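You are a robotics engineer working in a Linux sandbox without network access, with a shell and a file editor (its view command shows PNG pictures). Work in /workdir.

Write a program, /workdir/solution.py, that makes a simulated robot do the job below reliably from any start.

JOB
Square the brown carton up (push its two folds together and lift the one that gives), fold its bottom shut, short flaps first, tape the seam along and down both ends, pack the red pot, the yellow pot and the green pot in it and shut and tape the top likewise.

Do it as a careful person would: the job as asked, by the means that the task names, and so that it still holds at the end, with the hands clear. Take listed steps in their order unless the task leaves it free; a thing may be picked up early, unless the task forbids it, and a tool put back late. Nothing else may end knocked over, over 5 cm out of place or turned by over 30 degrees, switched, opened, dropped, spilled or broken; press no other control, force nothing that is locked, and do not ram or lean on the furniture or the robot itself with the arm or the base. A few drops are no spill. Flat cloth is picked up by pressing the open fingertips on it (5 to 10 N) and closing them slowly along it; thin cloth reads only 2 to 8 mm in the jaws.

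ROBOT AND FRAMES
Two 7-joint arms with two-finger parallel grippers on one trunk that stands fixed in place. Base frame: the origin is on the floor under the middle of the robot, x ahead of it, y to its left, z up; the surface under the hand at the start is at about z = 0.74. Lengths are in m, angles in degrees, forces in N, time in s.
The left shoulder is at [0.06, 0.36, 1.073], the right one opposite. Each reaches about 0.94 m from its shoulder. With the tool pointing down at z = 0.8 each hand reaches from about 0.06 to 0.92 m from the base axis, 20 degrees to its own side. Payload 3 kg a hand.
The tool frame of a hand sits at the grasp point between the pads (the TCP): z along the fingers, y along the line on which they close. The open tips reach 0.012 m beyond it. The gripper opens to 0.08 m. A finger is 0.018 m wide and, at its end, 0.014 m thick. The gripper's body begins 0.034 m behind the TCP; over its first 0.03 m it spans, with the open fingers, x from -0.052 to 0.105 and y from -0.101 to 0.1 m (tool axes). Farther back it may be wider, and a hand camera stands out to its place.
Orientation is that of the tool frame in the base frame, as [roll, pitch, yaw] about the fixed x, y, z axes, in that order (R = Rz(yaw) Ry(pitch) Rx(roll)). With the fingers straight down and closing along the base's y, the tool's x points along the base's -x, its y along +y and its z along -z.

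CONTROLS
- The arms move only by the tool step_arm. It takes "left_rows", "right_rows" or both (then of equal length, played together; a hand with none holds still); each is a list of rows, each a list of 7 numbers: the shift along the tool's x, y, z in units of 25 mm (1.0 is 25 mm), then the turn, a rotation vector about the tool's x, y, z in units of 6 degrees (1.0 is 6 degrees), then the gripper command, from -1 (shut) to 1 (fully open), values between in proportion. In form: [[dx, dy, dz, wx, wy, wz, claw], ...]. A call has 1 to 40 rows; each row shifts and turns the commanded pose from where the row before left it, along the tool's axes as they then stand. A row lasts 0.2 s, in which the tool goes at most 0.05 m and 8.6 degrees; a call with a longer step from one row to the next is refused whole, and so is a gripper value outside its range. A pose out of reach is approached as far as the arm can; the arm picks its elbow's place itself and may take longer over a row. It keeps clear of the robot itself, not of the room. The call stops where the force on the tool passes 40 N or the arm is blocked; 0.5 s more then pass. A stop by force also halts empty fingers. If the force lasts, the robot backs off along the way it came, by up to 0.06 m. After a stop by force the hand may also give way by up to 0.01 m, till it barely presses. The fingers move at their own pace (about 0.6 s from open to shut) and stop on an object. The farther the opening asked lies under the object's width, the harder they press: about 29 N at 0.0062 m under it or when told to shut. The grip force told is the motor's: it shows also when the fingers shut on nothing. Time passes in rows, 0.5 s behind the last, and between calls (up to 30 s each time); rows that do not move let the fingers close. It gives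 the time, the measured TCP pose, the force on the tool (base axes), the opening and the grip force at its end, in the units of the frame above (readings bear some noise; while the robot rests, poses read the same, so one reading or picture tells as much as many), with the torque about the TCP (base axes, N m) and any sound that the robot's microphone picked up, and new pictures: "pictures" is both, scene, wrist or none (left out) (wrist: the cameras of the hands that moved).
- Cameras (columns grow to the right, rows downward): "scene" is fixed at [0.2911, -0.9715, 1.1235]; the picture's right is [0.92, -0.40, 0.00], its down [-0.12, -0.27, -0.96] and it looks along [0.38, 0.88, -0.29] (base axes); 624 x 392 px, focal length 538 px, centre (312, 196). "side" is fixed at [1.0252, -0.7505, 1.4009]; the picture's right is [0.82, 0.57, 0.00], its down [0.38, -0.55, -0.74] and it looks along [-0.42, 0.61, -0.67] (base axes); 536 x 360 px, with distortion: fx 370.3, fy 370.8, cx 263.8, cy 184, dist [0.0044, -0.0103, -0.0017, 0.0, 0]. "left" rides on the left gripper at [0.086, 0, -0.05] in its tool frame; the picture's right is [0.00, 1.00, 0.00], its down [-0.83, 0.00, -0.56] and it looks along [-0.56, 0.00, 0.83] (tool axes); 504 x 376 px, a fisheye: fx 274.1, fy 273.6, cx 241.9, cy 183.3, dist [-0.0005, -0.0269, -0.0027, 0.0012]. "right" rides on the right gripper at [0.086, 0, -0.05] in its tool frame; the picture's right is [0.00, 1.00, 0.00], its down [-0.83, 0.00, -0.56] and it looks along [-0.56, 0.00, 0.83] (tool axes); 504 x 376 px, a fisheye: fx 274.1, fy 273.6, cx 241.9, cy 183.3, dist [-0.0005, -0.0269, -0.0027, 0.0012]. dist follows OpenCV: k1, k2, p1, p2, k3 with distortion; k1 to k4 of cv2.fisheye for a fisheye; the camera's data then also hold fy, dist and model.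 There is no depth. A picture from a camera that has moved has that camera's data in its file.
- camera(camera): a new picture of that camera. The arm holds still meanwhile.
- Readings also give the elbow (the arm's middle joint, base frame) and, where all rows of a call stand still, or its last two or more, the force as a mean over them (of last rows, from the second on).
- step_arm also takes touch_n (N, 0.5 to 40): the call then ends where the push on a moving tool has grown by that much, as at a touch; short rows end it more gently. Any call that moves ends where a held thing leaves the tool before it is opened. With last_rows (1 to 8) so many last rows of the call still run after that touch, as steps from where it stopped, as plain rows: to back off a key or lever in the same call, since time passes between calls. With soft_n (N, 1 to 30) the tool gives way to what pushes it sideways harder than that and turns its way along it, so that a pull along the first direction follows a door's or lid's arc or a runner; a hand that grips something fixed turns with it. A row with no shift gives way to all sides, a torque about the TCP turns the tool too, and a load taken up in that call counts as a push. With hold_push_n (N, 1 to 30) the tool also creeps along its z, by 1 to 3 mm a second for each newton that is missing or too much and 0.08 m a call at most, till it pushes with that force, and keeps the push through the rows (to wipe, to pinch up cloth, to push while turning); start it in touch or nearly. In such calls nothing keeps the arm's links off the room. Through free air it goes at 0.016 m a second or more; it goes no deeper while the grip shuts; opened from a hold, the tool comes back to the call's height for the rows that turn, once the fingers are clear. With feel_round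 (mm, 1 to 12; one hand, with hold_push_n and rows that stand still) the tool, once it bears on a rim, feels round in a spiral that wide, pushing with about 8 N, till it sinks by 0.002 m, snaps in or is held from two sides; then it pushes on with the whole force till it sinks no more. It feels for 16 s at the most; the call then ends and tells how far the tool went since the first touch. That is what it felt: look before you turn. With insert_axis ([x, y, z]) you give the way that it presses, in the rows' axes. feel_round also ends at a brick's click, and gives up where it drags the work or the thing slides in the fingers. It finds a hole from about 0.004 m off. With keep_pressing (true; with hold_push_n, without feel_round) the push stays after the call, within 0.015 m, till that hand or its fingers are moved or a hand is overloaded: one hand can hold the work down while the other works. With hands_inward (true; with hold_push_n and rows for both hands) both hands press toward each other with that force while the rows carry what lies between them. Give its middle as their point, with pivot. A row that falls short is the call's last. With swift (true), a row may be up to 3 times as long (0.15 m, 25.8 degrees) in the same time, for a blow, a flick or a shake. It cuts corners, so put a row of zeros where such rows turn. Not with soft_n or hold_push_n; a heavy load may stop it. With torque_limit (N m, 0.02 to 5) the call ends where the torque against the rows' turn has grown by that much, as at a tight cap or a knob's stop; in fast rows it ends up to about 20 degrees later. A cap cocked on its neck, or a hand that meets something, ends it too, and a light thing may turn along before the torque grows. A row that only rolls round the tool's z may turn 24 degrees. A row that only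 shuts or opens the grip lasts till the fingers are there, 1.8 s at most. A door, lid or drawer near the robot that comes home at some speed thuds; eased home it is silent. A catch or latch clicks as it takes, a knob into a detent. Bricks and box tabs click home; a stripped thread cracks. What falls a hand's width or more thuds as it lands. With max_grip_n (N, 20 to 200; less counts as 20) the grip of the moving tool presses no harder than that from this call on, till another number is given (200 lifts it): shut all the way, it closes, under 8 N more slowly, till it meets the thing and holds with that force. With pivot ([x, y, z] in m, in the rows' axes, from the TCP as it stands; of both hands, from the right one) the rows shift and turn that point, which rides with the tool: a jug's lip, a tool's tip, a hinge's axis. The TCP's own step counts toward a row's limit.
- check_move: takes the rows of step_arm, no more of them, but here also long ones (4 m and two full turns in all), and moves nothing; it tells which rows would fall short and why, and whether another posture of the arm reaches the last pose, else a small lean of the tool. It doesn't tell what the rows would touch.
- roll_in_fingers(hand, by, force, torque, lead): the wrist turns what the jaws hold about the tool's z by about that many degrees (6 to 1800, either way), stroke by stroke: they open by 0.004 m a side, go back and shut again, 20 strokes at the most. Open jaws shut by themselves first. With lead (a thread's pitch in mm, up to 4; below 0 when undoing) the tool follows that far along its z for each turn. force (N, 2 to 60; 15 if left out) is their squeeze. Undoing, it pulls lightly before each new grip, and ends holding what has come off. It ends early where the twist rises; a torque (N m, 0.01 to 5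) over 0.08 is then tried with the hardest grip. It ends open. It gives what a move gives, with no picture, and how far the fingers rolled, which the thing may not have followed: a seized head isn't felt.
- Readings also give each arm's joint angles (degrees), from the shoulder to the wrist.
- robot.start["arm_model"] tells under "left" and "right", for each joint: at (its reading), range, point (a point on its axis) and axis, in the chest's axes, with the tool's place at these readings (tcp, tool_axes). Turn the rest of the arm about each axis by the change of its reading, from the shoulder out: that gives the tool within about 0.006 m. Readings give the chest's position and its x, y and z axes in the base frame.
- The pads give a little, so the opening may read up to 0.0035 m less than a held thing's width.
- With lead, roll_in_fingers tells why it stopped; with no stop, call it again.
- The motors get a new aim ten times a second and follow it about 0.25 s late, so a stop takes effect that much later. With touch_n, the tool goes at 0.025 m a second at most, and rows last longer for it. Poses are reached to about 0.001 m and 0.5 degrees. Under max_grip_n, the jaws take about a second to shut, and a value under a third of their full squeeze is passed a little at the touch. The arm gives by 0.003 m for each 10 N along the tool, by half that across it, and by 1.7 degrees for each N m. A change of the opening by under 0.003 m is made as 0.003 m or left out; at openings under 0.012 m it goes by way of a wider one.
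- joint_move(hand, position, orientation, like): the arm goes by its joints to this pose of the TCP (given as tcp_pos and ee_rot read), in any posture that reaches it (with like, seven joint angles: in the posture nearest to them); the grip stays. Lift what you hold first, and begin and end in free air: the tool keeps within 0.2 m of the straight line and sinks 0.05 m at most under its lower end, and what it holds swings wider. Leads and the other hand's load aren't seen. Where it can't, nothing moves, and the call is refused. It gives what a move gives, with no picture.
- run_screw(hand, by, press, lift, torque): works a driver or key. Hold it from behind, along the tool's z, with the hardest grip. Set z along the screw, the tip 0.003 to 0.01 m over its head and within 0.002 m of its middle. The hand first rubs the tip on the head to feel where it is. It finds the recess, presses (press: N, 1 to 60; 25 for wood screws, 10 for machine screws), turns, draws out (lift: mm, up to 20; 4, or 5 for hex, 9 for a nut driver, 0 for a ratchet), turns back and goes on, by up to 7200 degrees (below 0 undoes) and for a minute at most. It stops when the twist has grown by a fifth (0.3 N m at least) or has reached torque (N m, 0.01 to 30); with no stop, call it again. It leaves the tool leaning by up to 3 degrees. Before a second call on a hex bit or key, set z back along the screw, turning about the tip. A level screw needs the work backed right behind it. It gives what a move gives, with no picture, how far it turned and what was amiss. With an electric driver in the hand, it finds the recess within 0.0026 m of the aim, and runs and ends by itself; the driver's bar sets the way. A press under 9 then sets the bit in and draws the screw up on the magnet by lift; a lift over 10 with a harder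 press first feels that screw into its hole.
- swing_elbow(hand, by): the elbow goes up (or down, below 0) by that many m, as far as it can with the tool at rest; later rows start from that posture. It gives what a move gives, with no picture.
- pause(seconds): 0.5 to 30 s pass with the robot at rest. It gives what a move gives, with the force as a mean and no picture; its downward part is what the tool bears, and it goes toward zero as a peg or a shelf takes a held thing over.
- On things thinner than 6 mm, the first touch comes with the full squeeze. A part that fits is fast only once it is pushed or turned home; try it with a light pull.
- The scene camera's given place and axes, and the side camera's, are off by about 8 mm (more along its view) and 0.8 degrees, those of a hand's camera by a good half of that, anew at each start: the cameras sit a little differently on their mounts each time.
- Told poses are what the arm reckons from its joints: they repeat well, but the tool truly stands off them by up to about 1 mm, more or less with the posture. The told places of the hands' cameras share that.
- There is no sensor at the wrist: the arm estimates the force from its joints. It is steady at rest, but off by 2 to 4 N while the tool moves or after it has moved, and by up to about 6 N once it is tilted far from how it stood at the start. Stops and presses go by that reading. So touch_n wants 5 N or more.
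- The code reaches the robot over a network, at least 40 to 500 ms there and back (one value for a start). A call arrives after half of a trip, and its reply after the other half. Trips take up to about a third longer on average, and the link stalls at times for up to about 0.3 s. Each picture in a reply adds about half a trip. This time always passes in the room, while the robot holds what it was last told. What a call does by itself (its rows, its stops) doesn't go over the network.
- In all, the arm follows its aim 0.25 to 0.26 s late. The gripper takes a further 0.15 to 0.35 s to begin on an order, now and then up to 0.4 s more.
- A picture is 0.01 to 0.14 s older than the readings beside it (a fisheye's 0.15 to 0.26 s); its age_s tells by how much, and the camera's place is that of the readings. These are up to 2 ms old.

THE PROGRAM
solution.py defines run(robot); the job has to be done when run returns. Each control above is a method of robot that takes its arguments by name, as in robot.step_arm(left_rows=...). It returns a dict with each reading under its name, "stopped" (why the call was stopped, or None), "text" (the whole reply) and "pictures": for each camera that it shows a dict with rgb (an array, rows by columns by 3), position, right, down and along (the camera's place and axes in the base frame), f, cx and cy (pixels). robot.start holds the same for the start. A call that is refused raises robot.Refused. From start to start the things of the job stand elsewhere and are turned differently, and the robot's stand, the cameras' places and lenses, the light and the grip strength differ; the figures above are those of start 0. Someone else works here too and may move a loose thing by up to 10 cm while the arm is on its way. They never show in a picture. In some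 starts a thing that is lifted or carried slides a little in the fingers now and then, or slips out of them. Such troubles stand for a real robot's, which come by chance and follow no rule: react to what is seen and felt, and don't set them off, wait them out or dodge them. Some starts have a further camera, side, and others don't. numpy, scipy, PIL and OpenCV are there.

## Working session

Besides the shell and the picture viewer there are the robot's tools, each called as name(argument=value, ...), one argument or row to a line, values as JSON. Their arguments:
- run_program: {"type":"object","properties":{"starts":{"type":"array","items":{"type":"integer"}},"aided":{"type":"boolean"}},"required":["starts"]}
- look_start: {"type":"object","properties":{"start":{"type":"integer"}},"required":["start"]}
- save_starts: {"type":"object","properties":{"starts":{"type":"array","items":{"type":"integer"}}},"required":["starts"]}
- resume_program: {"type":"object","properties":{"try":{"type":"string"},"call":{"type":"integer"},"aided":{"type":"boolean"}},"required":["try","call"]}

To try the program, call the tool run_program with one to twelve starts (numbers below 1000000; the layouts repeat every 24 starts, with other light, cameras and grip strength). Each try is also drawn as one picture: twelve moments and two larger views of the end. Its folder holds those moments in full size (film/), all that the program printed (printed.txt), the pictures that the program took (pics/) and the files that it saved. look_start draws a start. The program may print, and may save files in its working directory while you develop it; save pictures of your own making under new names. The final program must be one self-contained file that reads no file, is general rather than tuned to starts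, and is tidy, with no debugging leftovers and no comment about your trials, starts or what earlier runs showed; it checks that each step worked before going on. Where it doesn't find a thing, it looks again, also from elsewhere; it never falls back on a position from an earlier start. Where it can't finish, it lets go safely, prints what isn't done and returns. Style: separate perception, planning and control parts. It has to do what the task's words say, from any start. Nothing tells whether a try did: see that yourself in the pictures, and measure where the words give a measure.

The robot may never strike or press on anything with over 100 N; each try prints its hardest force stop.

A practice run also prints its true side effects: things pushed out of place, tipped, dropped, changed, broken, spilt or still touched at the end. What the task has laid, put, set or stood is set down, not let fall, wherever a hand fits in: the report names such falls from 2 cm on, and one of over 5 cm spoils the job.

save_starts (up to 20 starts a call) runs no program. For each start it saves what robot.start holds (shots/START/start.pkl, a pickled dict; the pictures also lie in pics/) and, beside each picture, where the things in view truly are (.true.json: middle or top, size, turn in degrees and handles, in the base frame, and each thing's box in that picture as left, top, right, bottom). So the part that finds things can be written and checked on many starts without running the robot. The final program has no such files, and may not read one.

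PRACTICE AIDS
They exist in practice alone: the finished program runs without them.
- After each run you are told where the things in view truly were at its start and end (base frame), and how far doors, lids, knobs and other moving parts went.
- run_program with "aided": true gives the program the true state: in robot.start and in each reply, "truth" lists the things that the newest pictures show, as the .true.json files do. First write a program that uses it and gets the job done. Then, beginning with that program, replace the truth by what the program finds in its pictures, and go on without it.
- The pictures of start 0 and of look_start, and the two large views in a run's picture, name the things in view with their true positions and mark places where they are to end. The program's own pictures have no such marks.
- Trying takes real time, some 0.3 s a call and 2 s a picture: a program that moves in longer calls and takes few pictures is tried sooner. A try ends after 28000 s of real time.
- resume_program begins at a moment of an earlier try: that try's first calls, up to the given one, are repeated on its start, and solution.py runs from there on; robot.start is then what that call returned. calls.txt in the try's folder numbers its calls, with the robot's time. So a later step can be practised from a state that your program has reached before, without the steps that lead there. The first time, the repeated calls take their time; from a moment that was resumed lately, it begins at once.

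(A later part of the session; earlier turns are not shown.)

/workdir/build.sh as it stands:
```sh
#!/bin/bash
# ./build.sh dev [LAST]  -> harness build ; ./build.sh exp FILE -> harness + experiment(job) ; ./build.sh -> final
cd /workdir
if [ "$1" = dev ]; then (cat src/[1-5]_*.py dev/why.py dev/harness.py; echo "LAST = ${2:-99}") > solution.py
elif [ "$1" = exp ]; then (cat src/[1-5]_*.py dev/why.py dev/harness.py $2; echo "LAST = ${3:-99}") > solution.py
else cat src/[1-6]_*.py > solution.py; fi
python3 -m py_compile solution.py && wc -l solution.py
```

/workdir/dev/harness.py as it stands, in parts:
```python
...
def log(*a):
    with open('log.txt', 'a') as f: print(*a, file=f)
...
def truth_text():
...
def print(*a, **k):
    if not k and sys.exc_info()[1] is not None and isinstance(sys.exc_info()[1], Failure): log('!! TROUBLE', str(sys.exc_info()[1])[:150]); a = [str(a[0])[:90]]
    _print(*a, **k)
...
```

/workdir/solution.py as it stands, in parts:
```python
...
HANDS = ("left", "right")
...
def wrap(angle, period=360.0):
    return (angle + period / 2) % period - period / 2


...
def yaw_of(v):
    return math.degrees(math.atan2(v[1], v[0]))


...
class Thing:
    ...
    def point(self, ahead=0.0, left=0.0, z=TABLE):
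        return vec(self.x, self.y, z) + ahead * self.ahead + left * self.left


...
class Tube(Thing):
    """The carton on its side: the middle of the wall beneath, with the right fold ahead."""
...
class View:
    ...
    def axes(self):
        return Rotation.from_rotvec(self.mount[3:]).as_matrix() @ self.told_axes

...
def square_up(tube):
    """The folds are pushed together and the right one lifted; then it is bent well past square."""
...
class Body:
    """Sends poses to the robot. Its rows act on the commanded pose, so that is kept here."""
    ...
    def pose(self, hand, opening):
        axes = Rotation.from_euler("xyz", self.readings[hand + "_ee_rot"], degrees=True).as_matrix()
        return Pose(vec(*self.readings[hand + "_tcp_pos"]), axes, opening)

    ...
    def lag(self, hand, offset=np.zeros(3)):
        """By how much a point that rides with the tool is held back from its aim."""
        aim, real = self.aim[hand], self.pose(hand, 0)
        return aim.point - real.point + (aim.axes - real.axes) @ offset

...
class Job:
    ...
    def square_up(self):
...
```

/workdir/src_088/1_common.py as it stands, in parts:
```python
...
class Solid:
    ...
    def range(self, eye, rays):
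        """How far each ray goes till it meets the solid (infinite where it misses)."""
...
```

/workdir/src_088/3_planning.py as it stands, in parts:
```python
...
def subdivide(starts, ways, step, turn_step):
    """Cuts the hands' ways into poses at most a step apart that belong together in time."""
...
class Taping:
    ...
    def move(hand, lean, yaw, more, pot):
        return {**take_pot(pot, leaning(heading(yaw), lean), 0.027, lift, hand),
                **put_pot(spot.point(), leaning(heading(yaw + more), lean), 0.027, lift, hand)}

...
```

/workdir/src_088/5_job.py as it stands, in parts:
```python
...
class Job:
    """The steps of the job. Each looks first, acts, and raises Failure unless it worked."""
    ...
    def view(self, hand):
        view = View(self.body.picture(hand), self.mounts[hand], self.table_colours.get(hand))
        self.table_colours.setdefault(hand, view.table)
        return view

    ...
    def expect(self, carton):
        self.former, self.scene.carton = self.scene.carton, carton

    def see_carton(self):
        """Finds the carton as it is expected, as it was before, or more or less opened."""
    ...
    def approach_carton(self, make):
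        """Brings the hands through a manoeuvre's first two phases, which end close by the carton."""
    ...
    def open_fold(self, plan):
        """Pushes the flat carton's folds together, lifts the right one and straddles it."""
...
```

View /workdir/v/s.png

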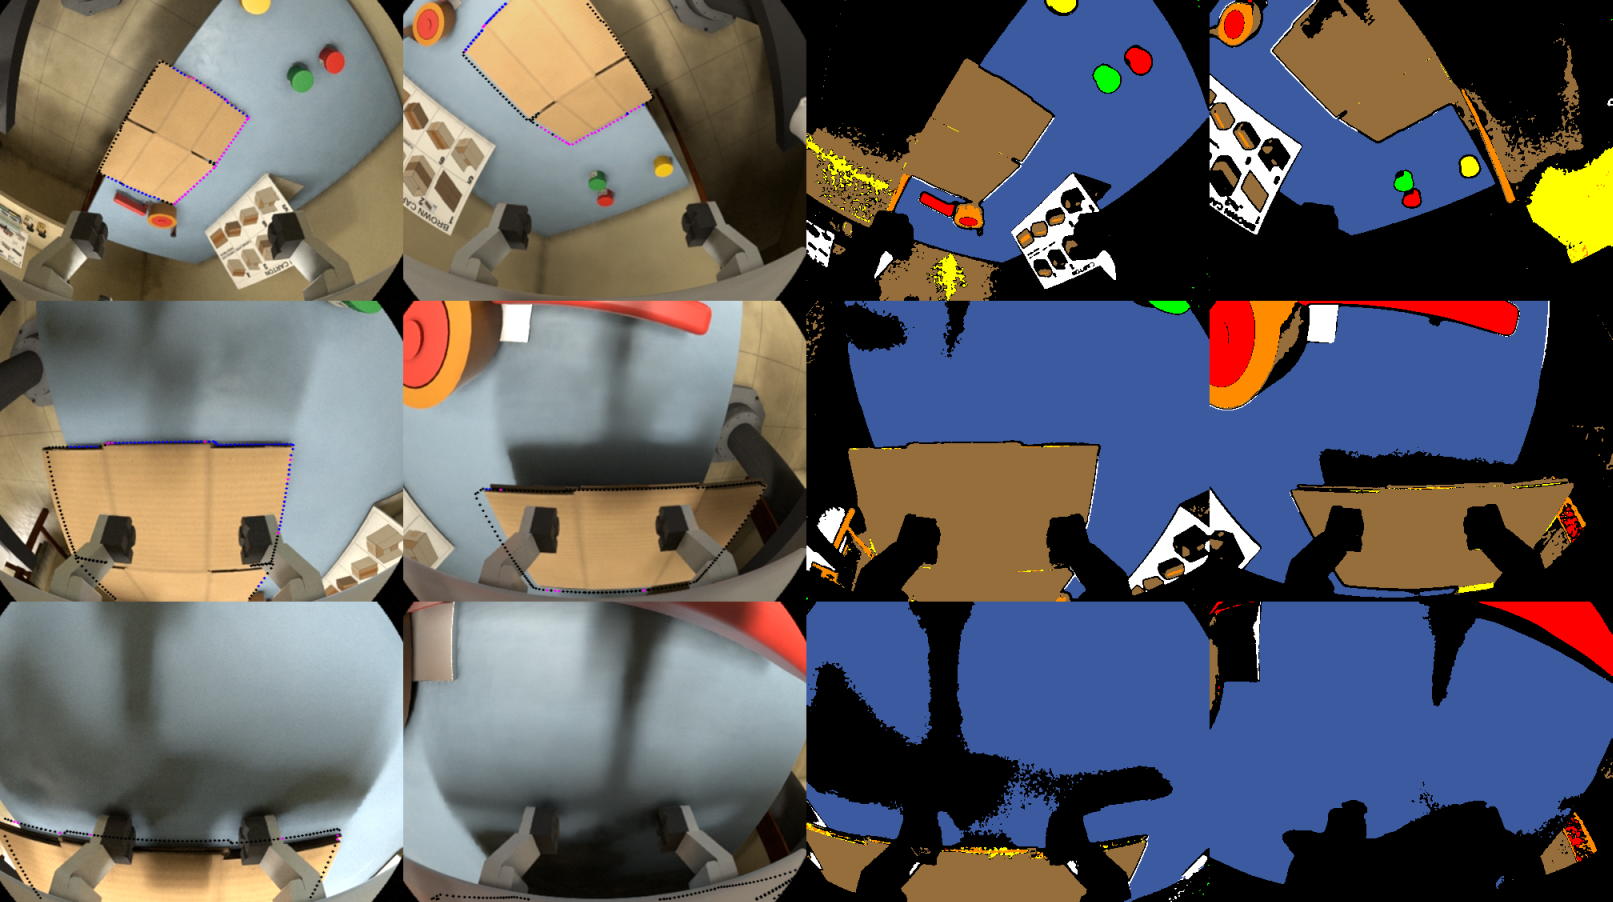

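```bash
cd /workdir; cat dev/harness.py; cat dev/x8.py; grep -n "step_arm" runs/089_start107/log.txt | head -3; sed -n '/== 3/,/== 4/p' runs/089_start107/log.txt | cut -c1-230
```

```text
# ---------------- DEV HARNESS ----------------
import sys, pickle, glob, time, traceback, os
np.set_printoptions(precision=4, suppress=True, linewidth=200)
LOG = []
def log(*a):
    with open('log.txt', 'a') as f: print(*a, file=f)
def fmt(t):
    if t is None: return 'None'
    return type(t).__name__[0] + '(' + ' '.join(('%.4f' if k in 'xy' else '%.1f') % v if np.isscalar(v) else '/'.join('%.0f' % a for a in v) for k, v in vars(t).items()) + ')'
TRUTH = {}; COUNT = [0]; JOB = []
_call = Body.call
def call(self, name, **a):
    COUNT[0] += 1
    try: r = _call(self, name, **a)
    except Failure as f:
        if isinstance(f, Refusal): COUNT[0] -= 1
        log('  #%d FAIL %s %s' % (COUNT[0], name, str(f)[:130]), *(['REFUSED', a['hand'], {h: q.round().tolist() for h, q in self.postures().items()}, np.round(a['like']).tolist(), np.round(a['position'], 3).tolist()] if name == 'joint_move' else [])); raise
    for t in r.get('truth') or []:
        o = TRUTH.get(t['name']); TRUTH[t['name']] = t
        if name == 'camera' and JOB and ('pot' in t['name'] or 'gun' in t['name']):
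            j = JOB[0]; hand = next((h for h, n in j.held.items() if t['name'] == ('red tape gun' if n == 'gun' else n + ' pot')), None)
            if hand:
                P = self.pose(hand, 0); open('log.txt', 'a').write(' INHAND %s %s tilt %s' % (t['name'][:6], ((vec(*t['centre']) - P.point) @ P.axes * 1000).round(), t.get('tilt')))
            elif o and apart(o['centre'], t['centre']) > 0.004: open('log.txt', 'a').write(' MOVED %s %s->%s tilt %s' % (t['name'][:6], o['centre'], t['centre'], t.get('tilt')))
    if name != 'camera':
        hs = [h for h in HANDS if h + '_rows' in a or a.get('hand') == h]
        import inspect
        fr = next((f for f in inspect.stack()[1:] if f.frame.f_locals.get('self').__class__ is Job), None)
        src = (fr.code_context[0].strip().replace('self.body.', '')[:44] if fr else '')
        if name == 'joint_move' and np.abs(self.postures()[hs[0]] - a['like']).max() < 10 or 'way[:1]' in src: return r
        log(' #%d %.0fs %s' % (COUNT[0], r['clock'], src.replace('move(plan', '').replace('move(', '')), *['%s lag%s F%s o%.1f' % (h[0], ' '.join('%.1f' % v for v in self.lag(h) * 1000).join('[]'), ' '.join('%.0f' % v for v in r[h + '_wrist_force']).join('[]'), self.opening(h) * 1000) for h in hs],
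            ('roller%s' % (self.lag('right', ROLLER_IN_HAND) * 1000).round(1)) if JOB and JOB[0].held.get('right') == 'gun' else '', r.get('heard', ''), 'G%.0f' % r[hs[0] + '_finger_force'] if 'grip(' in src else '', *(['q', self.postures()[hs[0]].round(), 'dq%.0f' % np.abs(self.postures()[hs[0]] - a['like']).max()] if name == 'joint_move' else []))
    else: open('log.txt', 'a').write(' #%d cam %s' % (COUNT[0], a['camera'][0]))
    return r
Body.call = call
def truth_text():
    T = TRUTH; c = T.get('brown carton'); o = ''
    if c: o += ' front %s yaw %s tilt %s' % (c['centre'], c['yaw'], c['tilt'])
    for end in ('top', 'bottom'):
        k = ['brown carton %s %s flap' % (w, end) for w in ('front', 'back')]
        if all(x in T for x in k):
            m = (vec(*T[k[0]]['pivot']) + vec(*T[k[1]]['pivot'])) / 2
            if m[2] > 0.83: o += ' M %s' % m
    return o + ' ' + ' '.join(sorted(''.join(w[0] for w in n.split()[2:4]) + '=%.0f' % t['now'] for n, t in T.items() if 'now' in t and abs(t['now']) > 2 and 'left wall' not in n and 'back wall' not in n))
def spy(name, show):
    f = globals()[name]
    def g(*a, **k):
        r = f(*a, **k); log('    ' + name, show(r, *a)); return r
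    globals()[name] = g
spy('find_carton', lambda r, *a: fmt(r) + ' |' + truth_text())
spy('find_pot', lambda r, v, c, *a: c + ' ' + fmt(r) + ' | %s' % TRUTH.get(c + ' pot', {}).get('centre'))
spy('find_gun', lambda r, *a: fmt(r) + ' | %s %s' % (TRUTH.get('red tape gun', {}).get('handles'), TRUTH.get('red tape gun', {}).get('yaw')))
_ov = overlap
def overlap(*a):
    r = _ov(*a); open('log.txt', 'a').write(' ov%.2f' % r); return r
spy('calibrate', lambda r, *a: '%.3f %s' % (r[1], [(m * 1000).round(1) for m in a[2]]))
_enter = Job.enter
def enter(self, ways, touched=(), load=(), apart_till=None):
    s, tr = self.planner.postures(ways, self.body.postures(), self.scene, touched, load, apart_till)
    if s < 0.3: log('    low score %.2f' % s, why(self.planner, ways, tr, self.scene, touched, load, self.body.postures()) if tr else '')
    return _enter(self, ways, touched, load, apart_till)
Job.enter = enter
_view = Job.view
def view(self, hand):
    pic = self.body.picture(hand); v = View(pic, self.mounts[hand], self.table_colours.get(hand)); self.table_colours.setdefault(hand, v.table)
    pickle.dump((hand, {k: x for k, x in pic.items() if k != 'rgb'}, self.mounts[hand].copy(), pack(self), dict(TRUTH), self.body.pose(hand, 0)._asdict()), open('view%03d.pkl' % COUNT[0], 'wb'))
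    return v
Job.view = view
def flat_(o):
    if isinstance(o, (Thing, Room, Scene)): return ('@', type(o).__name__, {k: flat_(v) for k, v in vars(o).items()})
    if isinstance(o, Pose): return ('@', 'Pose', o._asdict())
    if isinstance(o, dict): return {k: flat_(v) for k, v in o.items()}
    if isinstance(o, tuple): return tuple(flat_(v) for v in o)
    return o
def unflat(o):
    if isinstance(o, tuple) and len(o) == 3 and isinstance(o[0], str) and o[0] == '@': return globals()[o[1]](**{k: unflat(v) for k, v in o[2].items()})
    if isinstance(o, dict): return {k: unflat(v) for k, v in o.items()}
    if isinstance(o, tuple): return tuple(unflat(v) for v in o)
    return o
def pack(job): return flat_({**{k: v for k, v in vars(job).items() if k not in ('body', 'planner')}, 'aim': job.body.aim})
_print = print
def print(*a, **k):
    if not k and sys.exc_info()[1] is not None and isinstance(sys.exc_info()[1], Failure): log('!! TROUBLE', str(sys.exc_info()[1])[:150]); a = [str(a[0])[:90]]
    _print(*a, **k)
_taping = Planner.taping
def taping(self, *a):
    r = _taping(self, *a); log('    tilt', r.tilt); return r
Planner.taping = taping
spy('handle_width', lambda r, *a: r)
spy('taped', lambda r, *a: '%.2f' % r)
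spy('pot_in_box', lambda r, v, c, box: '%s %s' % (r, [(k, ((vec(*TRUTH[k + ' pot']['centre']) - box.point()) @ turn(Z, box.yaw) * 1000).round(), TRUTH[k + ' pot'].get('tilt')) for k in JOB[0].packed + [c]]))
def run(robot):
    first = 0
    if robot.start['clock'] > 0:
        for f in sorted(glob.glob('/workdir/runs/%s/state*.pkl' % globals().get('FROM', '*')), reverse=True):
            k, n, clock, pos, st, start = pickle.load(open(f, 'rb'))
            if 'FORCE' in globals():
                if FORCE in f: break
            elif -1 < robot.start['clock'] - clock < 12 and np.abs(pos - np.r_[robot.start['left_tcp_pos'], robot.start['right_tcp_pos']]).max() < 0.0006: break
        else: raise SystemExit('no state')
        robot.start.update({k: v for k, v in start.items() if k not in robot.start})
        job = Job(robot); st = unflat(st); job.body.aim = st.pop('aim'); st.pop('carried', 0); vars(job).update(st); first = k; COUNT[0] = n
    else: job = Job(robot)
    JOB.append(job); start = {k: robot.start[k] for k in ('arm_model', 'chest axes', 'chest position')}
    if 'experiment' in globals() and not experiment(job): return
    for k, (name, step) in enumerate(job.steps()):
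        if k < first: continue
        if k > LAST: break
        r = job.body.readings
        pickle.dump((k, COUNT[0], r['clock'], np.r_[r['left_tcp_pos'], r['right_tcp_pos']], pack(job), start), open('state%02d.pkl' % k, 'wb'))
        log('== %d %s call %d' % (k, name, COUNT[0]))
        try:
            if not job.attempt(step): log('FAILED', k, name); print('FAILED', k, name); return
        except Exception:
            log(traceback.format_exc()); print(traceback.format_exc()[-150:]); return
    log('== done'); print('done', COUNT[0], 'calls')
FORCE = '079_start41/state07'
FROM = '079_start41'
def experiment(job):
    b = job.body
    b.aim = {h: b.pose(h, 0) for h in HANDS}
    job.held = {'right': 'gun'}
    box = job.scene.carton = Box(0.5625, -0.0548, -22.4, 89.9, False, (90, 90), (92, 92))
    t = Taping(box, 0, math.log(188 / 145) / 0.033)
    b.aim['right'] = t.roller_at(t.REACH + 0.008, -0.05, 0)
    def go(out, up, step=0.049, tilt=0):
        b.sounds = ''; b.move({'right': [t.roller_at(t.REACH + out, up, tilt)]}, step)
        if out < 0: print('%.0f %.0f: %.1f o%.1f' % (out * 1000, up * 1000, -b.lag('right', ROLLER_IN_HAND) @ box.ahead * 1000, b.opening('right') * 1000), b.sounds)
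        return 'rip' in b.sounds
    for back, deep in ((0.015, -0.009), (0.025, -0.009), (0.035, -0.012)):
        go(back, -0.045, 0.02)
        if go(deep, -0.045): return
    go(0.008, -0.05, 0.02)
    for up in (-0.05, -0.044, -0.038, -0.032, -0.026, -0.02, -0.014):
        if go(-0.007, up, 0.003): return
== 3 square the carton up call 110
 #111 cam l #112 cam r ov1.00    find_carton T(0.6282 -0.0110 -89.9 2.3) | front [0.628, -0.011, 0.742] yaw -90.0 tilt 0 
 #116 cam l #117 cam r ov0.99 #118 154s creep(list(plan.values())[1]) l lag[-0.0 -0.1 0.3] F[-1 -0 0] o50.0 r lag[0.3 0.6 -0.5] F[1 -1 1] o50.0   
 #119 cam l #120 cam r ov0.96 #121 160s ["start"], 0.003, rest=0) l lag[-0.9 -6.9 1.0] F[0 13 -0] o50.0 r lag[-0.8 6.4 -1.7] F[2 -15 2] o50.0   
 #122 165s ["lift"], 0.005) l lag[-1.6 -5.6 -2.4] F[-3 14 6] o50.0 r lag[-0.6 4.8 -0.5] F[2 -12 2] o50.0   
 #123 170s ["ease"], 0.012, rest=0) r lag[0.3 -0.5 -0.3] F[-0 -0 1] o50.0   
 #124 173s ["straddle"]) r lag[0.0 -0.2 -0.4] F[1 -1 2] o80.0   
 #125 179s ["raise"], 0.008, 3) l lag[-1.2 -9.2 0.6] F[-2 19 -1] o50.0 r lag[-2.8 8.2 -9.1] F[-2 -18 18] o80.2   
 #126 181s ["release"], 0.005, rest=0) l lag[0.3 -0.3 -0.7] F[0 0 0] o50.0   
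 #127 184s ["aside"], rest=0) l lag[0.8 -0.4 -0.3] F[0 -1 0] o50.0   
 #128 185s {"right": [pose]}, 0.005, 3, rest=0) r lag[-2.8 1.6 -10.3] F[2 -4 18] o80.2   
 #129 187s {"right": [pose]}, 0.005, 3, rest=0) r lag[-2.6 -0.8 -10.2] F[1 -1 18] o80.2   
 #130 188s {"right": [pose]}, 0.005, 3, rest=0) r lag[-2.3 -2.0 -10.1] F[3 2 16] o80.0   
 #131 189s {"right": [pose]}, 0.005, 3, rest=0) r lag[-1.6 -3.0 -8.3] F[3 4 13] o80.0   
 #132 191s {"right": [pose]}, 0.005, 3, rest=0) r lag[0.1 -1.8 -2.5] F[0 0 5] o80.0   
 #133 192s {"right": [pose]}, 0.005, 3, rest=0) r lag[0.4 0.0 0.0] F[2 -2 2] o80.0   
 #134 194s {"right": [pose]}, 0.005, 3, rest=0) r lag[-2.0 1.2 -10.4] F[-3 -8 22] o79.9   
 #135 200s ["back"], 0.008, rest=0) r lag[0.2 -0.6 -0.6] F[0 -0 1] o80.0   
 #136 201s ["off"]) r lag[0.0 -0.1 -0.6] F[0 -1 1] o80.0   
 #140 cam l #141 cam r ov0.99    find_carton T(0.6296 -0.0142 -89.8 74.9) | front [0.629, -0.014, 0.742] yaw -90.0 tilt 0 rw=75
== 4 stand it on end call 141
```

```bash
cd /workdir; grep -h -A0 '\["raise"\]' runs/08[89]_*/log.txt | cut -c1-150; cat > dev/x9.py <<'E'
def experiment(job):
    def square_up_(self):
        if self.see_carton().skew >= 62:
            return
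        plan = self.approach_carton(square_up)
        if "lift" in plan:
            self.open_fold(plan)
        self.expect(replace(self.scene.carton, skew=75))
        paths = subdivide(self.body.aim, plan["raise"], 0.008, 3)
        n = len(paths["left"])
        self.body.move({h: p[:12] for h, p in paths.items()}, 0.0081, 3.1)
        for k in range(12, n):
            self.body.move({h: p[k:k + 1] for h, p in paths.items()}, 0.0081, 3.1, rest=0)
            if k % 3 == 0: self.view('right'); log('   row', k + 1, truth_text())
        raise SystemExit
    Job.square_up = square_up_
    return True
E
./build.sh exp dev/x9.py 3
```

```text
 #139 219s ["raise"], 0.008, 3) l lag[-1.8 -8.4 0.1] F[-1 18 -0] o50.0 r lag[-2.0 7.8 -8.9] F[-5 -18 16] o80.3   
--
 #130 216s ["raise"], 0.008, 3) l lag[-2.6 -8.6 -0.0] F[1 19 -1] o50.0 r lag[-2.2 8.7 -8.2] F[-3 -19 14] o80.2   
--
 #139 207s ["raise"], 0.008, 3) l lag[-1.9 -9.0 0.8] F[-2 15 -2] o49.9 r lag[-2.6 8.9 -9.3] F[-4 -18 15] o80.2   
--
 #136 223s ["raise"], 0.008, 3) l lag[-1.9 -8.0 -0.1] F[-2 15 0] o49.9 r lag[-2.1 7.7 -8.2] F[-3 -14 16] o80.1   
--
 #136 189s ["raise"], 0.008, 3) l lag[-2.2 -8.8 0.3] F[-3 18 -0] o50.0 r lag[-2.1 7.8 -8.2] F[-3 -18 15] o80.3   
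--
 #136 183s ["raise"], 0.008, 3) l lag[-1.9 -8.8 1.0] F[-4 19 -2] o50.0 r lag[-2.4 8.7 -8.8] F[-3 -18 15] o80.1   
--
 #119 163s ["raise"], 0.008, 3) l lag[-1.6 -8.7 0.9] F[-2 19 -4] o50.0 r lag[-2.0 8.1 -8.8] F[-3 -18 19] o80.2   
--
 #125 193s ["raise"], 0.008, 3) l lag[-2.2 -8.1 -0.0] F[-1 17 -0] o49.7 r lag[-2.3 8.3 -8.3] F[-4 -17 17] o80.2   
--
 #122 212s ["raise"], 0.008, 3) l lag[-1.6 -8.9 0.6] F[-0 17 -0] o50.1 r lag[-1.5 8.7 -8.5] F[-3 -18 16] o80.1   
--
 #119 175s ["raise"], 0.008, 3) l lag[-1.8 -8.3 -0.2] F[-2 19 -0] o49.9 r lag[-2.2 8.5 -9.1] F[-4 -18 16] o80.3   
--
 #122 178s ["raise"], 0.008, 3) l lag[-1.5 -8.6 0.5] F[-3 17 0] o49.9 r lag[-2.4 8.8 -8.7] F[-4 -18 19] o80.2   
--
 #118 167s ["raise"], 0.008, 3) l lag[-2.1 -8.5 -0.1] F[-0 16 -0] o49.5 r lag[-1.8 7.3 -8.7] F[-6 -15 15] o80.3   
--
 #119 184s ["raise"], 0.008, 3) l lag[-2.2 -8.9 0.8] F[-0 19 -2] o50.0 r lag[-1.9 8.8 -9.0] F[-2 -19 18] o80.2   
--
 #139 235s ["raise"], 0.008, 3) l lag[-2.1 -9.1 0.1] F[-1 17 1] o50.0 r lag[-2.1 8.1 -8.9] F[-3 -17 16] o80.0   
--
 #136 204s ["raise"], 0.008, 3) l lag[-1.7 -7.5 0.6] F[-2 18 -1] o49.9 r lag[-2.3 8.8 -8.3] F[-3 -18 17] o80.2   
--
 #82 121s ["raise"], 0.008, 3) l lag[-2.0 -8.3 0.7] F[-2 16 -4] o50.0 r lag[-2.7 8.2 -9.2] F[-2 -17 17] o80.1   
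--
 #125 179s ["raise"], 0.008, 3) l lag[-1.2 -9.2 0.6] F[-2 19 -1] o50.0 r lag[-2.8 8.2 -9.1] F[-2 -18 18] o80.2   
--
 #85 148s ["raise"], 0.008, 3) l lag[-2.0 -8.9 0.7] F[-2 18 1] o49.9 r lag[-2.7 8.3 -8.6] F[-4 -18 17] o80.1   
--
 #138 229s ["raise"], 0.008, 3) l lag[-2.1 -8.7 0.4] F[-1 18 0] o49.9 r lag[-2.3 8.1 -8.6] F[-1 -19 16] o80.2   
--
 #125 176s ["raise"], 0.008, 3) l lag[-1.7 -8.8 0.9] F[-4 18 -1] o49.9 r lag[-2.4 8.6 -8.6] F[-4 -18 16] o80.3   
--
 #159 215s ["raise"], 0.008, 3) l lag[-1.9 -8.6 0.7] F[-1 18 -1] o50.0 r lag[-2.1 8.7 -9.0] F[-4 -18 18] o80.2   
--
 #125 228s ["raise"], 0.008, 3) l lag[-2.0 -9.3 0.9] F[-2 17 -0] o50.2 r lag[-2.3 7.7 -8.8] F[-3 -17 17] o80.2   
--
 #102 172s ["raise"], 0.008, 3) l lag[-1.8 -9.0 1.3] F[-3 19 0] o50.0 r lag[-2.2 7.9 -9.0] F[-4 -19 18] o80.2   
--
 #136 192s ["raise"], 0.008, 3) l lag[-2.5 -8.6 -0.1] F[-2 18 2] o49.9 r lag[-1.2 7.9 -8.5] F[-4 -16 17] o80.1   
2243 solution.py
```

run_program(
  starts=[121,130],
  aided=true,
)

```text
start 121: the program ran to its end; ended at 204 s after 141 calls; force stops 0; side effects: mail carton right is still touched; mail carton back is still touched; mail carton left is still touched; picture: runs/091_start121/film.png
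truly, at the start (base frame, m): brown carton middle [0.736, -0.131, 0.742], turned -88.0 degrees; red pot middle [0.787, 0.044, 0.76], turned 31.0 degrees; brown carton inside top [0.692, -0.132, 0.818], turned -88.0 degrees; yellow pot middle [0.673, 0.036, 0.76], turned -179.0 degrees; green pot middle [0.786, 0.161, 0.76], turned 45.0 degrees; brown carton back bottom flap middle [0.654, -0.284, 0.751], turned to 0.0 degrees (shut 90.0, open 0.0); brown carton right bottom flap middle [0.659, -0.319, 0.744], turned to -0.0 degrees (shut 90.0, open 0.0); brown carton front bottom flap middle [0.647, -0.134, 0.742], turned to 0.0 degrees (shut 90.0, open 0.0); brown carton back wall middle [0.742, -0.28, 0.751], turned to 178.0 degrees (shut 90.0, open 0.0); brown carton left bottom flap middle [0.65, -0.099, 0.748], turned to 0.0 degrees (shut 90.0, open 0.0); brown carton right wall middle [0.744, -0.316, 0.744], turned to 2.0 degrees (shut 90.0, open 0.0); brown carton left wall middle [0.735, -0.095, 0.748], turned to 2.0 degrees (shut 90.0, open 0.0); brown carton back top flap middle [0.831, -0.277, 0.751], turned to 0.0 degrees (shut 90.0, open 0.0); brown carton right top flap middle [0.829, -0.312, 0.744], turned to -0.0 degrees (shut 90.0, open 0.0); brown carton front top flap middle [0.825, -0.127, 0.742], turned to 0.0 degrees (shut 90.0, open 0.0); red tape gun middle [0.785, -0.493, 0.769], turned -10.0 degrees
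truly, at the end (base frame, m): brown carton middle [0.675, -0.086, 0.742], turned -89.0 degrees; red pot middle [0.843, 0.24, 0.76], turned 31.0 degrees; brown carton inside top [0.631, -0.087, 0.818], turned -89.0 degrees; yellow pot middle [0.619, 0.21, 0.76], turned -179.0 degrees; green pot middle [0.814, 0.15, 0.76], turned 45.0 degrees; brown carton left wall middle [0.673, 0.012, 0.818], turned to 79.6 degrees (shut 90.0, open 0.0); brown carton back wall middle [0.676, -0.113, 0.893], turned to 100.4 degrees (shut 90.0, open 0.0); brown carton right wall middle [0.678, -0.211, 0.817], turned to 79.6 degrees (shut 90.0, open 0.0); brown carton left bottom flap middle [0.588, 0.01, 0.818], turned to 0.0 degrees (shut 90.0, open 0.0); brown carton left top flap middle [0.758, 0.015, 0.818], turned to 0.0 degrees (shut 90.0, open 0.0); brown carton back bottom flap middle [0.587, -0.115, 0.893], turned to 0.0 degrees (shut 90.0, open 0.0); brown carton right bottom flap middle [0.593, -0.213, 0.817], turned to -0.0 degrees (shut 90.0, open 0.0); brown carton back top flap middle [0.765, -0.111, 0.893], turned to 0.0 degrees (shut 90.0, open 0.0); brown carton right top flap middle [0.763, -0.209, 0.817], turned to -0.0 degrees (shut 90.0, open 0.0); brown carton front bottom flap middle [0.586, -0.088, 0.742], turned to 0.1 degrees (shut 90.0, open 0.0); brown carton front top flap middle [0.764, -0.084, 0.742], turned to 0.1 degrees (shut 90.0, open 0.0)
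truly, parts that move: brown carton back bottom flap turns from 90 (shut) to 0 (open) degrees: 0 at the start, 0 to 0 on the way, 0 at the end; brown carton right bottom flap turns from 90 (shut) to 0 (open) degrees: -0 at the start, -0 to -0 on the way, -0 at the end; brown carton front bottom flap turns from 90 (shut) to 0 (open) degrees: 0 at the start, 0 to 0.1 on the way, 0.1 at the end; brown carton back wall turns from 90 (shut) to 0 (open) degrees: 178 at the start, 100.4 to 178 on the way, 100.4 at the end; brown carton left bottom flap turns from 90 (shut) to 0 (open) degrees: 0 at the start, 0 to 0 on the way, 0 at the end; brown carton right wall turns from 90 (shut) to 0 (open) degrees: 2 at the start, 2 to 79.6 on the way, 79.6 at the end; brown carton left wall turns from 90 (shut) to 0 (open) degrees: 2 at the start, 2 to 79.6 on the way, 79.6 at the end; brown carton back top flap turns from 90 (shut) to 0 (open) degrees: 0 at the start, 0 to 0 on the way, 0 at the end

start 130: the program ran to its end; ended at 207 s after 155 calls; force stops 0; side effects: mail carton right is still touched; mail carton back is still touched; mail carton left is still touched; picture: runs/091_start130/film.png
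truly, at the start (base frame, m): brown carton middle [0.665, -0.204, 0.742], turned -112.0 degrees; red pot middle [0.725, 0.012, 0.76], turned 104.0 degrees; brown carton inside top [0.623, -0.187, 0.818], turned -112.0 degrees; yellow pot middle [0.682, 0.204, 0.76], turned -68.0 degrees; green pot middle [0.811, 0.093, 0.76], turned -1.0 degrees; brown carton back bottom flap middle [0.526, -0.309, 0.751], turned to 0.0 degrees (shut 90.0, open 0.0); brown carton back wall middle [0.608, -0.343, 0.751], turned to 178.0 degrees (shut 90.0, open 0.0); brown carton right bottom flap middle [0.516, -0.343, 0.744], turned to -0.0 degrees (shut 90.0, open 0.0); brown carton right wall middle [0.594, -0.375, 0.744], turned to 2.0 degrees (shut 90.0, open 0.0); brown carton back top flap middle [0.69, -0.376, 0.751], turned to 0.0 degrees (shut 90.0, open 0.0); brown carton right top flap middle [0.673, -0.407, 0.744], turned to -0.0 degrees (shut 90.0, open 0.0); brown carton front bottom flap middle [0.582, -0.17, 0.742], turned to 0.0 degrees (shut 90.0, open 0.0); brown carton left bottom flap middle [0.599, -0.139, 0.748], turned to 0.0 degrees (shut 90.0, open 0.0); brown carton left wall middle [0.678, -0.171, 0.748], turned to 2.0 degrees (shut 90.0, open 0.0); brown carton front top flap middle [0.747, -0.238, 0.742], turned to 0.0 degrees (shut 90.0, open 0.0); brown carton left top flap middle [0.756, -0.204, 0.748], turned to 0.0 degrees (shut 90.0, open 0.0)
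truly, at the end (base frame, m): brown carton middle [0.63, -0.119, 0.742], turned -90.0 degrees; red pot middle [0.796, 0.21, 0.76], turned 103.0 degrees; brown carton inside top [0.586, -0.119, 0.818], turned -90.0 degrees; yellow pot middle [0.721, 0.15, 0.76], turned -68.0 degrees; green pot middle [0.84, 0.121, 0.76], turned -1.0 degrees; brown carton left wall middle [0.631, -0.022, 0.818], turned to 79.2 degrees (shut 90.0, open 0.0); brown carton back wall middle [0.63, -0.147, 0.893], turned to 100.9 degrees (shut 90.0, open 0.0); brown carton right wall middle [0.63, -0.245, 0.817], turned to 79.2 degrees (shut 90.0, open 0.0); brown carton left top flap middle [0.715, -0.022, 0.818], turned to 0.0 degrees (shut 90.0, open 0.0); brown carton left bottom flap middle [0.546, -0.021, 0.818], turned to 0.0 degrees (shut 90.0, open 0.0); brown carton back top flap middle [0.719, -0.147, 0.893], turned to 0.0 degrees (shut 90.0, open 0.0); brown carton right top flap middle [0.715, -0.245, 0.817], turned to -0.0 degrees (shut 90.0, open 0.0); brown carton back bottom flap middle [0.542, -0.147, 0.893], turned to 0.0 degrees (shut 90.0, open 0.0); brown carton right bottom flap middle [0.545, -0.245, 0.817], turned to -0.0 degrees (shut 90.0, open 0.0); brown carton front top flap middle [0.719, -0.119, 0.742], turned to 0.1 degrees (shut 90.0, open 0.0); brown carton front bottom flap middle [0.542, -0.119, 0.742], turned to 0.1 degrees (shut 90.0, open 0.0)
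truly, parts that move: brown carton back bottom flap turns from 90 (shut) to 0 (open) degrees: 0 at the start, 0 to 0 on the way, 0 at the end; brown carton back wall turns from 90 (shut) to 0 (open) degrees: 178 at the start, 100.9 to 178 on the way, 100.9 at the end; brown carton right bottom flap turns from 90 (shut) to 0 (open) degrees: -0 at the start, -0 to -0 on the way, -0 at the end; brown carton right wall turns from 90 (shut) to 0 (open) degrees: 2 at the start, 2 to 79.2 on the way, 79.2 at the end; brown carton back top flap turns from 90 (shut) to 0 (open) degrees: 0 at the start, 0 to 0 on the way, 0 at the end; brown carton right top flap turns from 90 (shut) to 0 (open) degrees: -0 at the start, -0 to -0 on the way, -0 at the end; brown carton front bottom flap turns from 90 (shut) to 0 (open) degrees: 0 at the start, 0 to 0.1 on the way, 0.1 at the end; brown carton left bottom flap turns from 90 (shut) to 0 (open) degrees: 0 at the start, 0 to 0 on the way, 0 at the end
```

```bash
cd /workdir; for s in 121 130; do sed -n '/== 3/,$p' runs/091_start$s/log.txt | cut -c1-200; done; ls runs/090_start121/film; sed -n '/^11[0-9]/,/^130/p' runs/090_start130/calls.txt | head -5; ./build.sh
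```

```text
== 3 square the carton up call 110
 #111 cam l #112 cam r ov1.00    find_carton T(0.6718 -0.0865 -88.7 2.0) | front [0.671, -0.087, 0.742] yaw -88.0 tilt 0 
 #116 cam l #117 cam r ov0.99 #118 168s creep(list(plan.values())[1]) l lag[0.1 0.2 0.4] F[1 1 2] o49.9 r lag[0.2 -0.0 0.4] F[-0 -0 -0] o49.9   
 #119 cam l #120 cam r ov0.96 #121 175s ["start"], 0.003, rest=0) l lag[-1.5 -5.9 0.4] F[2 11 3] o49.9 r lag[-0.3 6.4 -2.3] F[-0 -13 1] o50.2   
 #122 180s ["lift"], 0.005) l lag[-2.6 -5.0 -2.8] F[0 12 7] o49.9 r lag[-0.3 5.2 -0.8] F[-0 -10 -0] o50.2   
 #123 184s ["ease"], 0.012, rest=0) r lag[0.3 -0.3 -0.0] F[0 1 -0] o49.9   
 #124 188s ["straddle"]) r lag[0.2 -0.1 -0.6] F[-1 0 -0] o80.0   
 #125 191s {h: p[:12] for h, p in paths.items()},  l lag[-0.9 -3.4 0.7] F[-0 6 0] o49.9 r lag[-1.1 4.0 -2.1] F[-0 -7 4] o80.0   
 #126 192s {h: p[k:k + 1] for h, p in paths.items( l lag[-0.9 -3.1 0.8] F[1 5 -0] o49.9 r lag[-1.4 4.1 -2.9] F[-1 -6 5] o80.0   
 #127 cam r   row 13  front [0.674, -0.085, 0.743] yaw -89.0 tilt 1 rw=49
 #128 193s {h: p[k:k + 1] for h, p in paths.items( l lag[-0.5 -3.4 0.6] F[1 5 0] o50.2 r lag[-1.3 4.0 -3.2] F[-1 -7 5] o80.0   
 #129 194s {h: p[k:k + 1] for h, p in paths.items( l lag[-0.4 -3.5 0.6] F[0 4 0] o49.9 r lag[-1.2 3.7 -3.0] F[-2 -7 5] o80.0   
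 #130 195s {h: p[k:k + 1] for h, p in paths.items( l lag[-0.4 -3.3 0.6] F[2 4 1] o49.9 r lag[-1.2 4.5 -3.7] F[-1 -7 7] o80.0   
 #131 cam r   row 16  front [0.674, -0.084, 0.744] yaw -88.0 tilt 1 rw=58
 #132 197s {h: p[k:k + 1] for h, p in paths.items( l lag[-0.6 -3.3 0.7] F[1 5 -0] o49.9 r lag[-1.3 4.3 -4.2] F[-1 -7 7] o80.0   
 #133 198s {h: p[k:k + 1] for h, p in paths.items( l lag[-0.9 -3.3 0.7] F[1 6 0] o49.9 r lag[-1.5 3.9 -4.4] F[0 -6 6] o80.0   
 #134 198s {h: p[k:k + 1] for h, p in paths.items( l lag[-0.9 -3.3 0.7] F[1 6 0] o49.9 r lag[-1.7 4.1 -5.9] F[-1 -7 10] o80.0   
 #135 cam r   row 19  front [0.674, -0.084, 0.745] yaw -88.0 tilt 2 rw=68
 #136 200s {h: p[k:k + 1] for h, p in paths.items( l lag[-0.9 -3.3 0.7] F[1 6 0] o49.9 r lag[-1.8 3.5 -7.3] F[-2 -7 12] o80.0   
 #137 201s {h: p[k:k + 1] for h, p in paths.items( l lag[-1.0 -3.9 0.6] F[0 7 1] o49.9 r lag[-1.8 4.3 -6.5] F[-3 -8 11] o79.7   
 #138 202s {h: p[k:k + 1] for h, p in paths.items( l lag[-1.2 -4.4 0.3] F[-1 8 1] o49.9 r lag[-1.8 5.8 -6.9] F[-2 -9 11] o80.0   
 #139 cam r   row 22  front [0.675, -0.086, 0.742] yaw -89.0 tilt 0 rw=75
 #140 203s {h: p[k:k + 1] for h, p in paths.items( l lag[-1.4 -6.4 0.3] F[-3 12 2] o49.9 r lag[-1.8 7.7 -7.7] F[-3 -13 13] o80.0   
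 #141 204s {h: p[k:k + 1] for h, p in paths.items( l lag[-1.9 -8.8 0.1] F[-3 17 2] o49.9 r lag[-2.6 8.2 -8.6] F[-3 -16 14] o80.3   
== 3 square the carton up call 124
 #125 cam l #126 cam r ov1.00    find_carton T(0.6310 -0.1210 -90.5 2.2) | front [0.63, -0.122, 0.742] yaw -91.0 tilt 0 
 #130 cam l #131 cam r ov1.00 #132 175s creep(list(plan.values())[1]) l lag[-0.3 0.2 0.0] F[0 1 1] o49.9 r lag[0.2 -0.5 -0.2] F[-0 -2 1] o49.9   
 #133 cam l #134 cam r ov0.98 #135 181s ["start"], 0.003, rest=0) l lag[-1.7 -6.8 0.5] F[2 13 0] o49.9 r lag[-0.2 5.7 -1.7] F[-1 -13 2] o49.9   
 #136 186s ["lift"], 0.005) l lag[-1.9 -4.2 -3.9] F[-2 12 9] o49.9 r lag[-0.0 4.6 -1.0] F[-0 -12 1] o49.9   
 #137 190s ["ease"], 0.012, rest=0) r lag[0.0 -0.7 0.3] F[0 -1 0] o49.9   
 #138 193s ["straddle"]) r lag[0.2 -0.3 -0.2] F[0 -1 1] o80.1   
 #139 197s {h: p[:12] for h, p in paths.items()},  l lag[-0.9 -3.2 0.7] F[1 4 -0] o49.9 r lag[-0.5 3.7 -2.4] F[-0 -8 4] o80.1   
 #140 198s {h: p[k:k + 1] for h, p in paths.items( l lag[-1.0 -3.7 0.9] F[0 4 -1] o49.9 r lag[-0.6 4.3 -2.8] F[-2 -9 6] o80.1   
 #141 cam r   row 13  front [0.629, -0.119, 0.743] yaw -90.0 tilt 1 rw=48
 #142 198s {h: p[k:k + 1] for h, p in paths.items( l lag[-0.9 -3.6 0.5] F[0 4 -2] o49.9 r lag[-0.7 3.7 -3.3] F[0 -8 6] o80.1   
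 #143 199s {h: p[k:k + 1] for h, p in paths.items( l lag[-1.3 -3.4 0.6] F[0 4 -2] o49.9 r lag[-0.6 4.0 -2.8] F[-0 -9 6] o80.1   
 #144 200s {h: p[k:k + 1] for h, p in paths.items( l lag[-0.9 -3.4 0.6] F[0 3 -0] o50.2 r lag[-0.8 4.0 -3.8] F[-1 -10 9] o80.1   
 #145 cam r   row 16  front [0.629, -0.119, 0.744] yaw -90.0 tilt 1 rw=58
 #146 201s {h: p[k:k + 1] for h, p in paths.items( l lag[-0.6 -3.5 0.9] F[1 3 -0] o50.2 r lag[-1.0 4.3 -4.1] F[-2 -8 9] o80.1   
 #147 202s {h: p[k:k + 1] for h, p in paths.items( l lag[-0.7 -3.6 1.0] F[-0 5 -1] o50.2 r lag[-1.2 3.9 -4.1] F[-1 -7 8] o80.1   
 #148 202s {h: p[k:k + 1] for h, p in paths.items( l lag[-0.8 -3.6 1.0] F[0 5 -1] o50.2 r lag[-1.4 4.3 -5.7] F[-4 -8 12] o80.1   
 #149 cam r   row 19  front [0.629, -0.118, 0.744] yaw -90.0 tilt 1 rw=67
 #150 204s {h: p[k:k + 1] for h, p in paths.items( l lag[-0.8 -3.6 1.0] F[-0 6 -1] o50.2 r lag[-1.4 3.6 -6.8] F[-4 -9 15] o80.1   
 #151 204s {h: p[k:k + 1] for h, p in paths.items( l lag[-1.4 -4.3 1.0] F[-0 6 -1] o49.9 r lag[-1.8 5.4 -6.9] F[-2 -13 14] o80.1   
 #152 205s {h: p[k:k + 1] for h, p in paths.items( l lag[-1.6 -5.4 0.6] F[-0 9 -1] o49.9 r lag[-1.5 5.1 -6.7] F[-3 -11 14] o79.8   
 #153 cam r   row 22  front [0.63, -0.119, 0.742] yaw -90.0 tilt 0 rw=74
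 #154 206s {h: p[k:k + 1] for h, p in paths.items( l lag[-1.5 -6.8 0.3] F[-1 12 -1] o49.9 r lag[-1.9 7.4 -7.4] F[-4 -16 14] o80.1   
 #155 207s {h: p[k:k + 1] for h, p in paths.items( l lag[-2.1 -8.8 0.1] F[-3 16 2] o49.9 r lag[-2.1 8.1 -8.3] F[-3 -19 15] o80.1   
00_0s.png
01_19s.png
02_37s.png
03_63s.png
04_80s.png
05_100s.png
06_119s.png
07_143s.png
08_173s.png
09_216s.png
10_255s.png
11_287s.png
110 143.6 s camera
111 143.8 s camera
112 144.0 s camera
113 146.7 s joint_move
114 149.0 s joint_move
2097 solution.py
```

```bash
cd /workdir; cat > /tmp/y1.py <<'E'
np.set_printoptions(precision=4, suppress=True, linewidth=200)
def run(robot):
    s = robot.start
    print(str(s.get('text'))[:1500])
    for c in ('scene', 'side', 'left', 'right'):
        try: r = robot.camera(camera=c)
        except robot.Refused: continue
    print([(t['name'][13:], t['centre'], t.get('tilt'), t.get('now')) for t in r['truth'] if 'wall' in t['name'] or t['name'] == 'brown carton'])
E
cat src/[1-5]_*.py /tmp/y1.py > solution.py
```

```text
(no output)
```

resume_program(
  try="090_start121",
  call=125,
  aided=true,
)

```text
start 121: the program ran to its end; ended at 193 s after 4 calls; force stops 1, the hardest at 40 N; side effects: mail carton right is still touched; mail carton back is still touched; mail carton left is still touched; picture: runs/092_start121/film.png
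truly, at the start (base frame, m): brown carton middle [0.736, -0.131, 0.742], turned -88.0 degrees; red pot middle [0.787, 0.044, 0.76], turned 31.0 degrees; brown carton inside top [0.692, -0.132, 0.818], turned -88.0 degrees; yellow pot middle [0.673, 0.036, 0.76], turned -179.0 degrees; green pot middle [0.786, 0.161, 0.76], turned 45.0 degrees; brown carton back bottom flap middle [0.654, -0.284, 0.751], turned to 0.0 degrees (shut 90.0, open 0.0); brown carton right bottom flap middle [0.659, -0.319, 0.744], turned to -0.0 degrees (shut 90.0, open 0.0); brown carton front bottom flap middle [0.647, -0.134, 0.742], turned to 0.0 degrees (shut 90.0, open 0.0); brown carton back wall middle [0.742, -0.28, 0.751], turned to 178.0 degrees (shut 90.0, open 0.0); brown carton left bottom flap middle [0.65, -0.099, 0.748], turned to 0.0 degrees (shut 90.0, open 0.0); brown carton right wall middle [0.744, -0.316, 0.744], turned to 2.0 degrees (shut 90.0, open 0.0); brown carton left wall middle [0.735, -0.095, 0.748], turned to 2.0 degrees (shut 90.0, open 0.0); brown carton back top flap middle [0.831, -0.277, 0.751], turned to 0.0 degrees (shut 90.0, open 0.0); brown carton right top flap middle [0.829, -0.312, 0.744], turned to -0.0 degrees (shut 90.0, open 0.0); brown carton front top flap middle [0.825, -0.127, 0.742], turned to 0.0 degrees (shut 90.0, open 0.0); red tape gun middle [0.785, -0.493, 0.769], turned -10.0 degrees
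truly, at the end (base frame, m): brown carton middle [0.667, -0.081, 0.742], turned -90.0 degrees; red pot middle [0.844, 0.24, 0.76], turned 31.0 degrees; brown carton inside top [0.623, -0.08, 0.819], turned -90.0 degrees; yellow pot middle [0.619, 0.21, 0.76], turned -179.0 degrees; green pot middle [0.814, 0.15, 0.76], turned 45.0 degrees; brown carton left wall middle [0.667, 0.008, 0.816], turned to 71.7 degrees (shut 90.0, open 0.0); brown carton back wall middle [0.667, -0.127, 0.889], turned to 108.3 degrees (shut 90.0, open 0.0); brown carton right wall middle [0.667, -0.216, 0.816], turned to 71.7 degrees (shut 90.0, open 0.0); brown carton left bottom flap middle [0.582, 0.008, 0.816], turned to 0.0 degrees (shut 90.0, open 0.0); brown carton left top flap middle [0.752, 0.008, 0.816], turned to 0.0 degrees (shut 90.0, open 0.0); brown carton right top flap middle [0.752, -0.216, 0.816], turned to -0.0 degrees (shut 90.0, open 0.0); brown carton back top flap middle [0.756, -0.127, 0.889], turned to 0.0 degrees (shut 90.0, open 0.0); brown carton right bottom flap middle [0.582, -0.215, 0.816], turned to -0.0 degrees (shut 90.0, open 0.0); brown carton back bottom flap middle [0.578, -0.127, 0.889], turned to 0.0 degrees (shut 90.0, open 0.0); brown carton front bottom flap middle [0.578, -0.081, 0.742], turned to 0.1 degrees (shut 90.0, open 0.0); brown carton front top flap middle [0.756, -0.081, 0.742], turned to 0.2 degrees (shut 90.0, open 0.0)
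truly, parts that move: brown carton back bottom flap turns from 90 (shut) to 0 (open) degrees: 0 at the start, 0 to 0 on the way, 0 at the end; brown carton right bottom flap turns from 90 (shut) to 0 (open) degrees: -0 at the start, -0 to -0 on the way, -0 at the end; brown carton front bottom flap turns from 90 (shut) to 0 (open) degrees: 0 at the start, 0 to 0.1 on the way, 0.1 at the end; brown carton back wall turns from 90 (shut) to 0 (open) degrees: 178 at the start, 108.3 to 178 on the way, 108.3 at the end; brown carton left bottom flap turns from 90 (shut) to 0 (open) degrees: 0 at the start, 0 to 0 on the way, 0 at the end; brown carton right wall turns from 90 (shut) to 0 (open) degrees: 2 at the start, 2 to 71.7 on the way, 71.7 at the end; brown carton left wall turns from 90 (shut) to 0 (open) degrees: 2 at the start, 2 to 71.7 on the way, 71.7 at the end; brown carton back top flap turns from 90 (shut) to 0 (open) degrees: 0 at the start, 0 to 0 on the way, 0 at the end
clock: 191.6
left_tcp_pos: [0.6672, 0.0447, 0.7558]
left_ee_rot: [179.9, 20.1, 90.0]
left_wrist_force: [0.0, 2.2, 2.2]
left_wrist_torque: [0.18, 0.02, 0.03]
left_opening: 0.0499
left_finger_force: 0.1
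left_joint angles: [4.1, 51.4, 22.9, 99.0, 3.1, 25.5, -74.9]
left_elbow: [0.351, 0.307, 1.2109]
right_tcp_pos: [0.6677, -0.2003, 0.892]
right_ee_rot: [164.6, 0.3, 179.7]
right_wrist_force: [-1.7, -1.1, 2.0]
right_wrist_torque: [-0.04, -0.13, -0.2]
right_opening: 0.08
right_finger_force: 0.1
right_joint angles: [22.1, 26.2, -10.5, 111.5, 29.5, 42.7, -8.9]
right_elbow: [0.263, -0.294, 1.3209]
left joints allow a turn about the tool's z of: [170.0, -220.0]
right joints allow a turn about the tool's z of: [140.0, -250.0]
chest position: [0.0, 0.0, 1.073]
chest axes: [[1.0, 0.0, 0.0], [0.0, 1.0, 0.0], [0.0, 0.0, 1.0]]
stops so far: 1, the hardest at 40 N
stopped in row 23 (right hand): the force on the tool passed its limit at 40 N (the readings are from after the stop); the commanded pose is now the measured one
[('', [0.667, -0.081, 0.742], 0, None), ('left wall', [0.667, 0.008, 0.816], None, 71.7), ('back wall', [0.667, -0.127, 0.889], None, 108.3), ('right wall', [0.667, -0.216, 0.816], None, 71.7)]
```

```bash
cd /workdir; cat > /tmp/y2.py <<'E'
np.set_printoptions(precision=4, suppress=True, linewidth=200)
def run(robot):
    b = Body(robot)
    r = b.pose('right', 0)
    t = Tube(0.67, -0.086, -90)
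    for _ in range(3):
        p = square_up(t)['straddle']['right'][-1]
        t.yaw += wrap(yaw_of(r.axes[:, 0]) - yaw_of(p.axes[:, 0]))
        p = square_up(t)['straddle']['right'][-1]
        t.x += r.point[0] - p.point[0]; t.y += r.point[1] - p.point[1]
    plan = square_up(t)
    b.aim = {'left': plan['lift']['left'][-1], 'right': plan['straddle']['right'][-1]}
    print(t, b.lag('left') * 1000, b.lag('right') * 1000)
    paths = subdivide(b.aim, plan["raise"], 0.008, 3)
    def show(k):
        r = robot.camera(camera='scene')
        print(k, *['%s lag%s F%s' % (h[0], (b.lag(h) * 1000).round(1), b.readings[h + '_wrist_force']) for h in HANDS], [(t['centre'], t.get('tilt'), t.get('now')) for t in r['truth'] if t['name'] in ('brown carton', 'brown carton right wall')])
    show(0)
    b.move({h: p[:N] for h, p in paths.items()}, 0.0081, 3.1, rest=0); show(N)
    for k in range(N, 24):
        b.move({h: p[k:k + 1] for h, p in paths.items()}, 0.0081, 3.1, rest=0); show(k + 1)
N = 21
E
cat src/[1-5]_*.py /tmp/y2.py > solution.py
```

```text
(no output)
```

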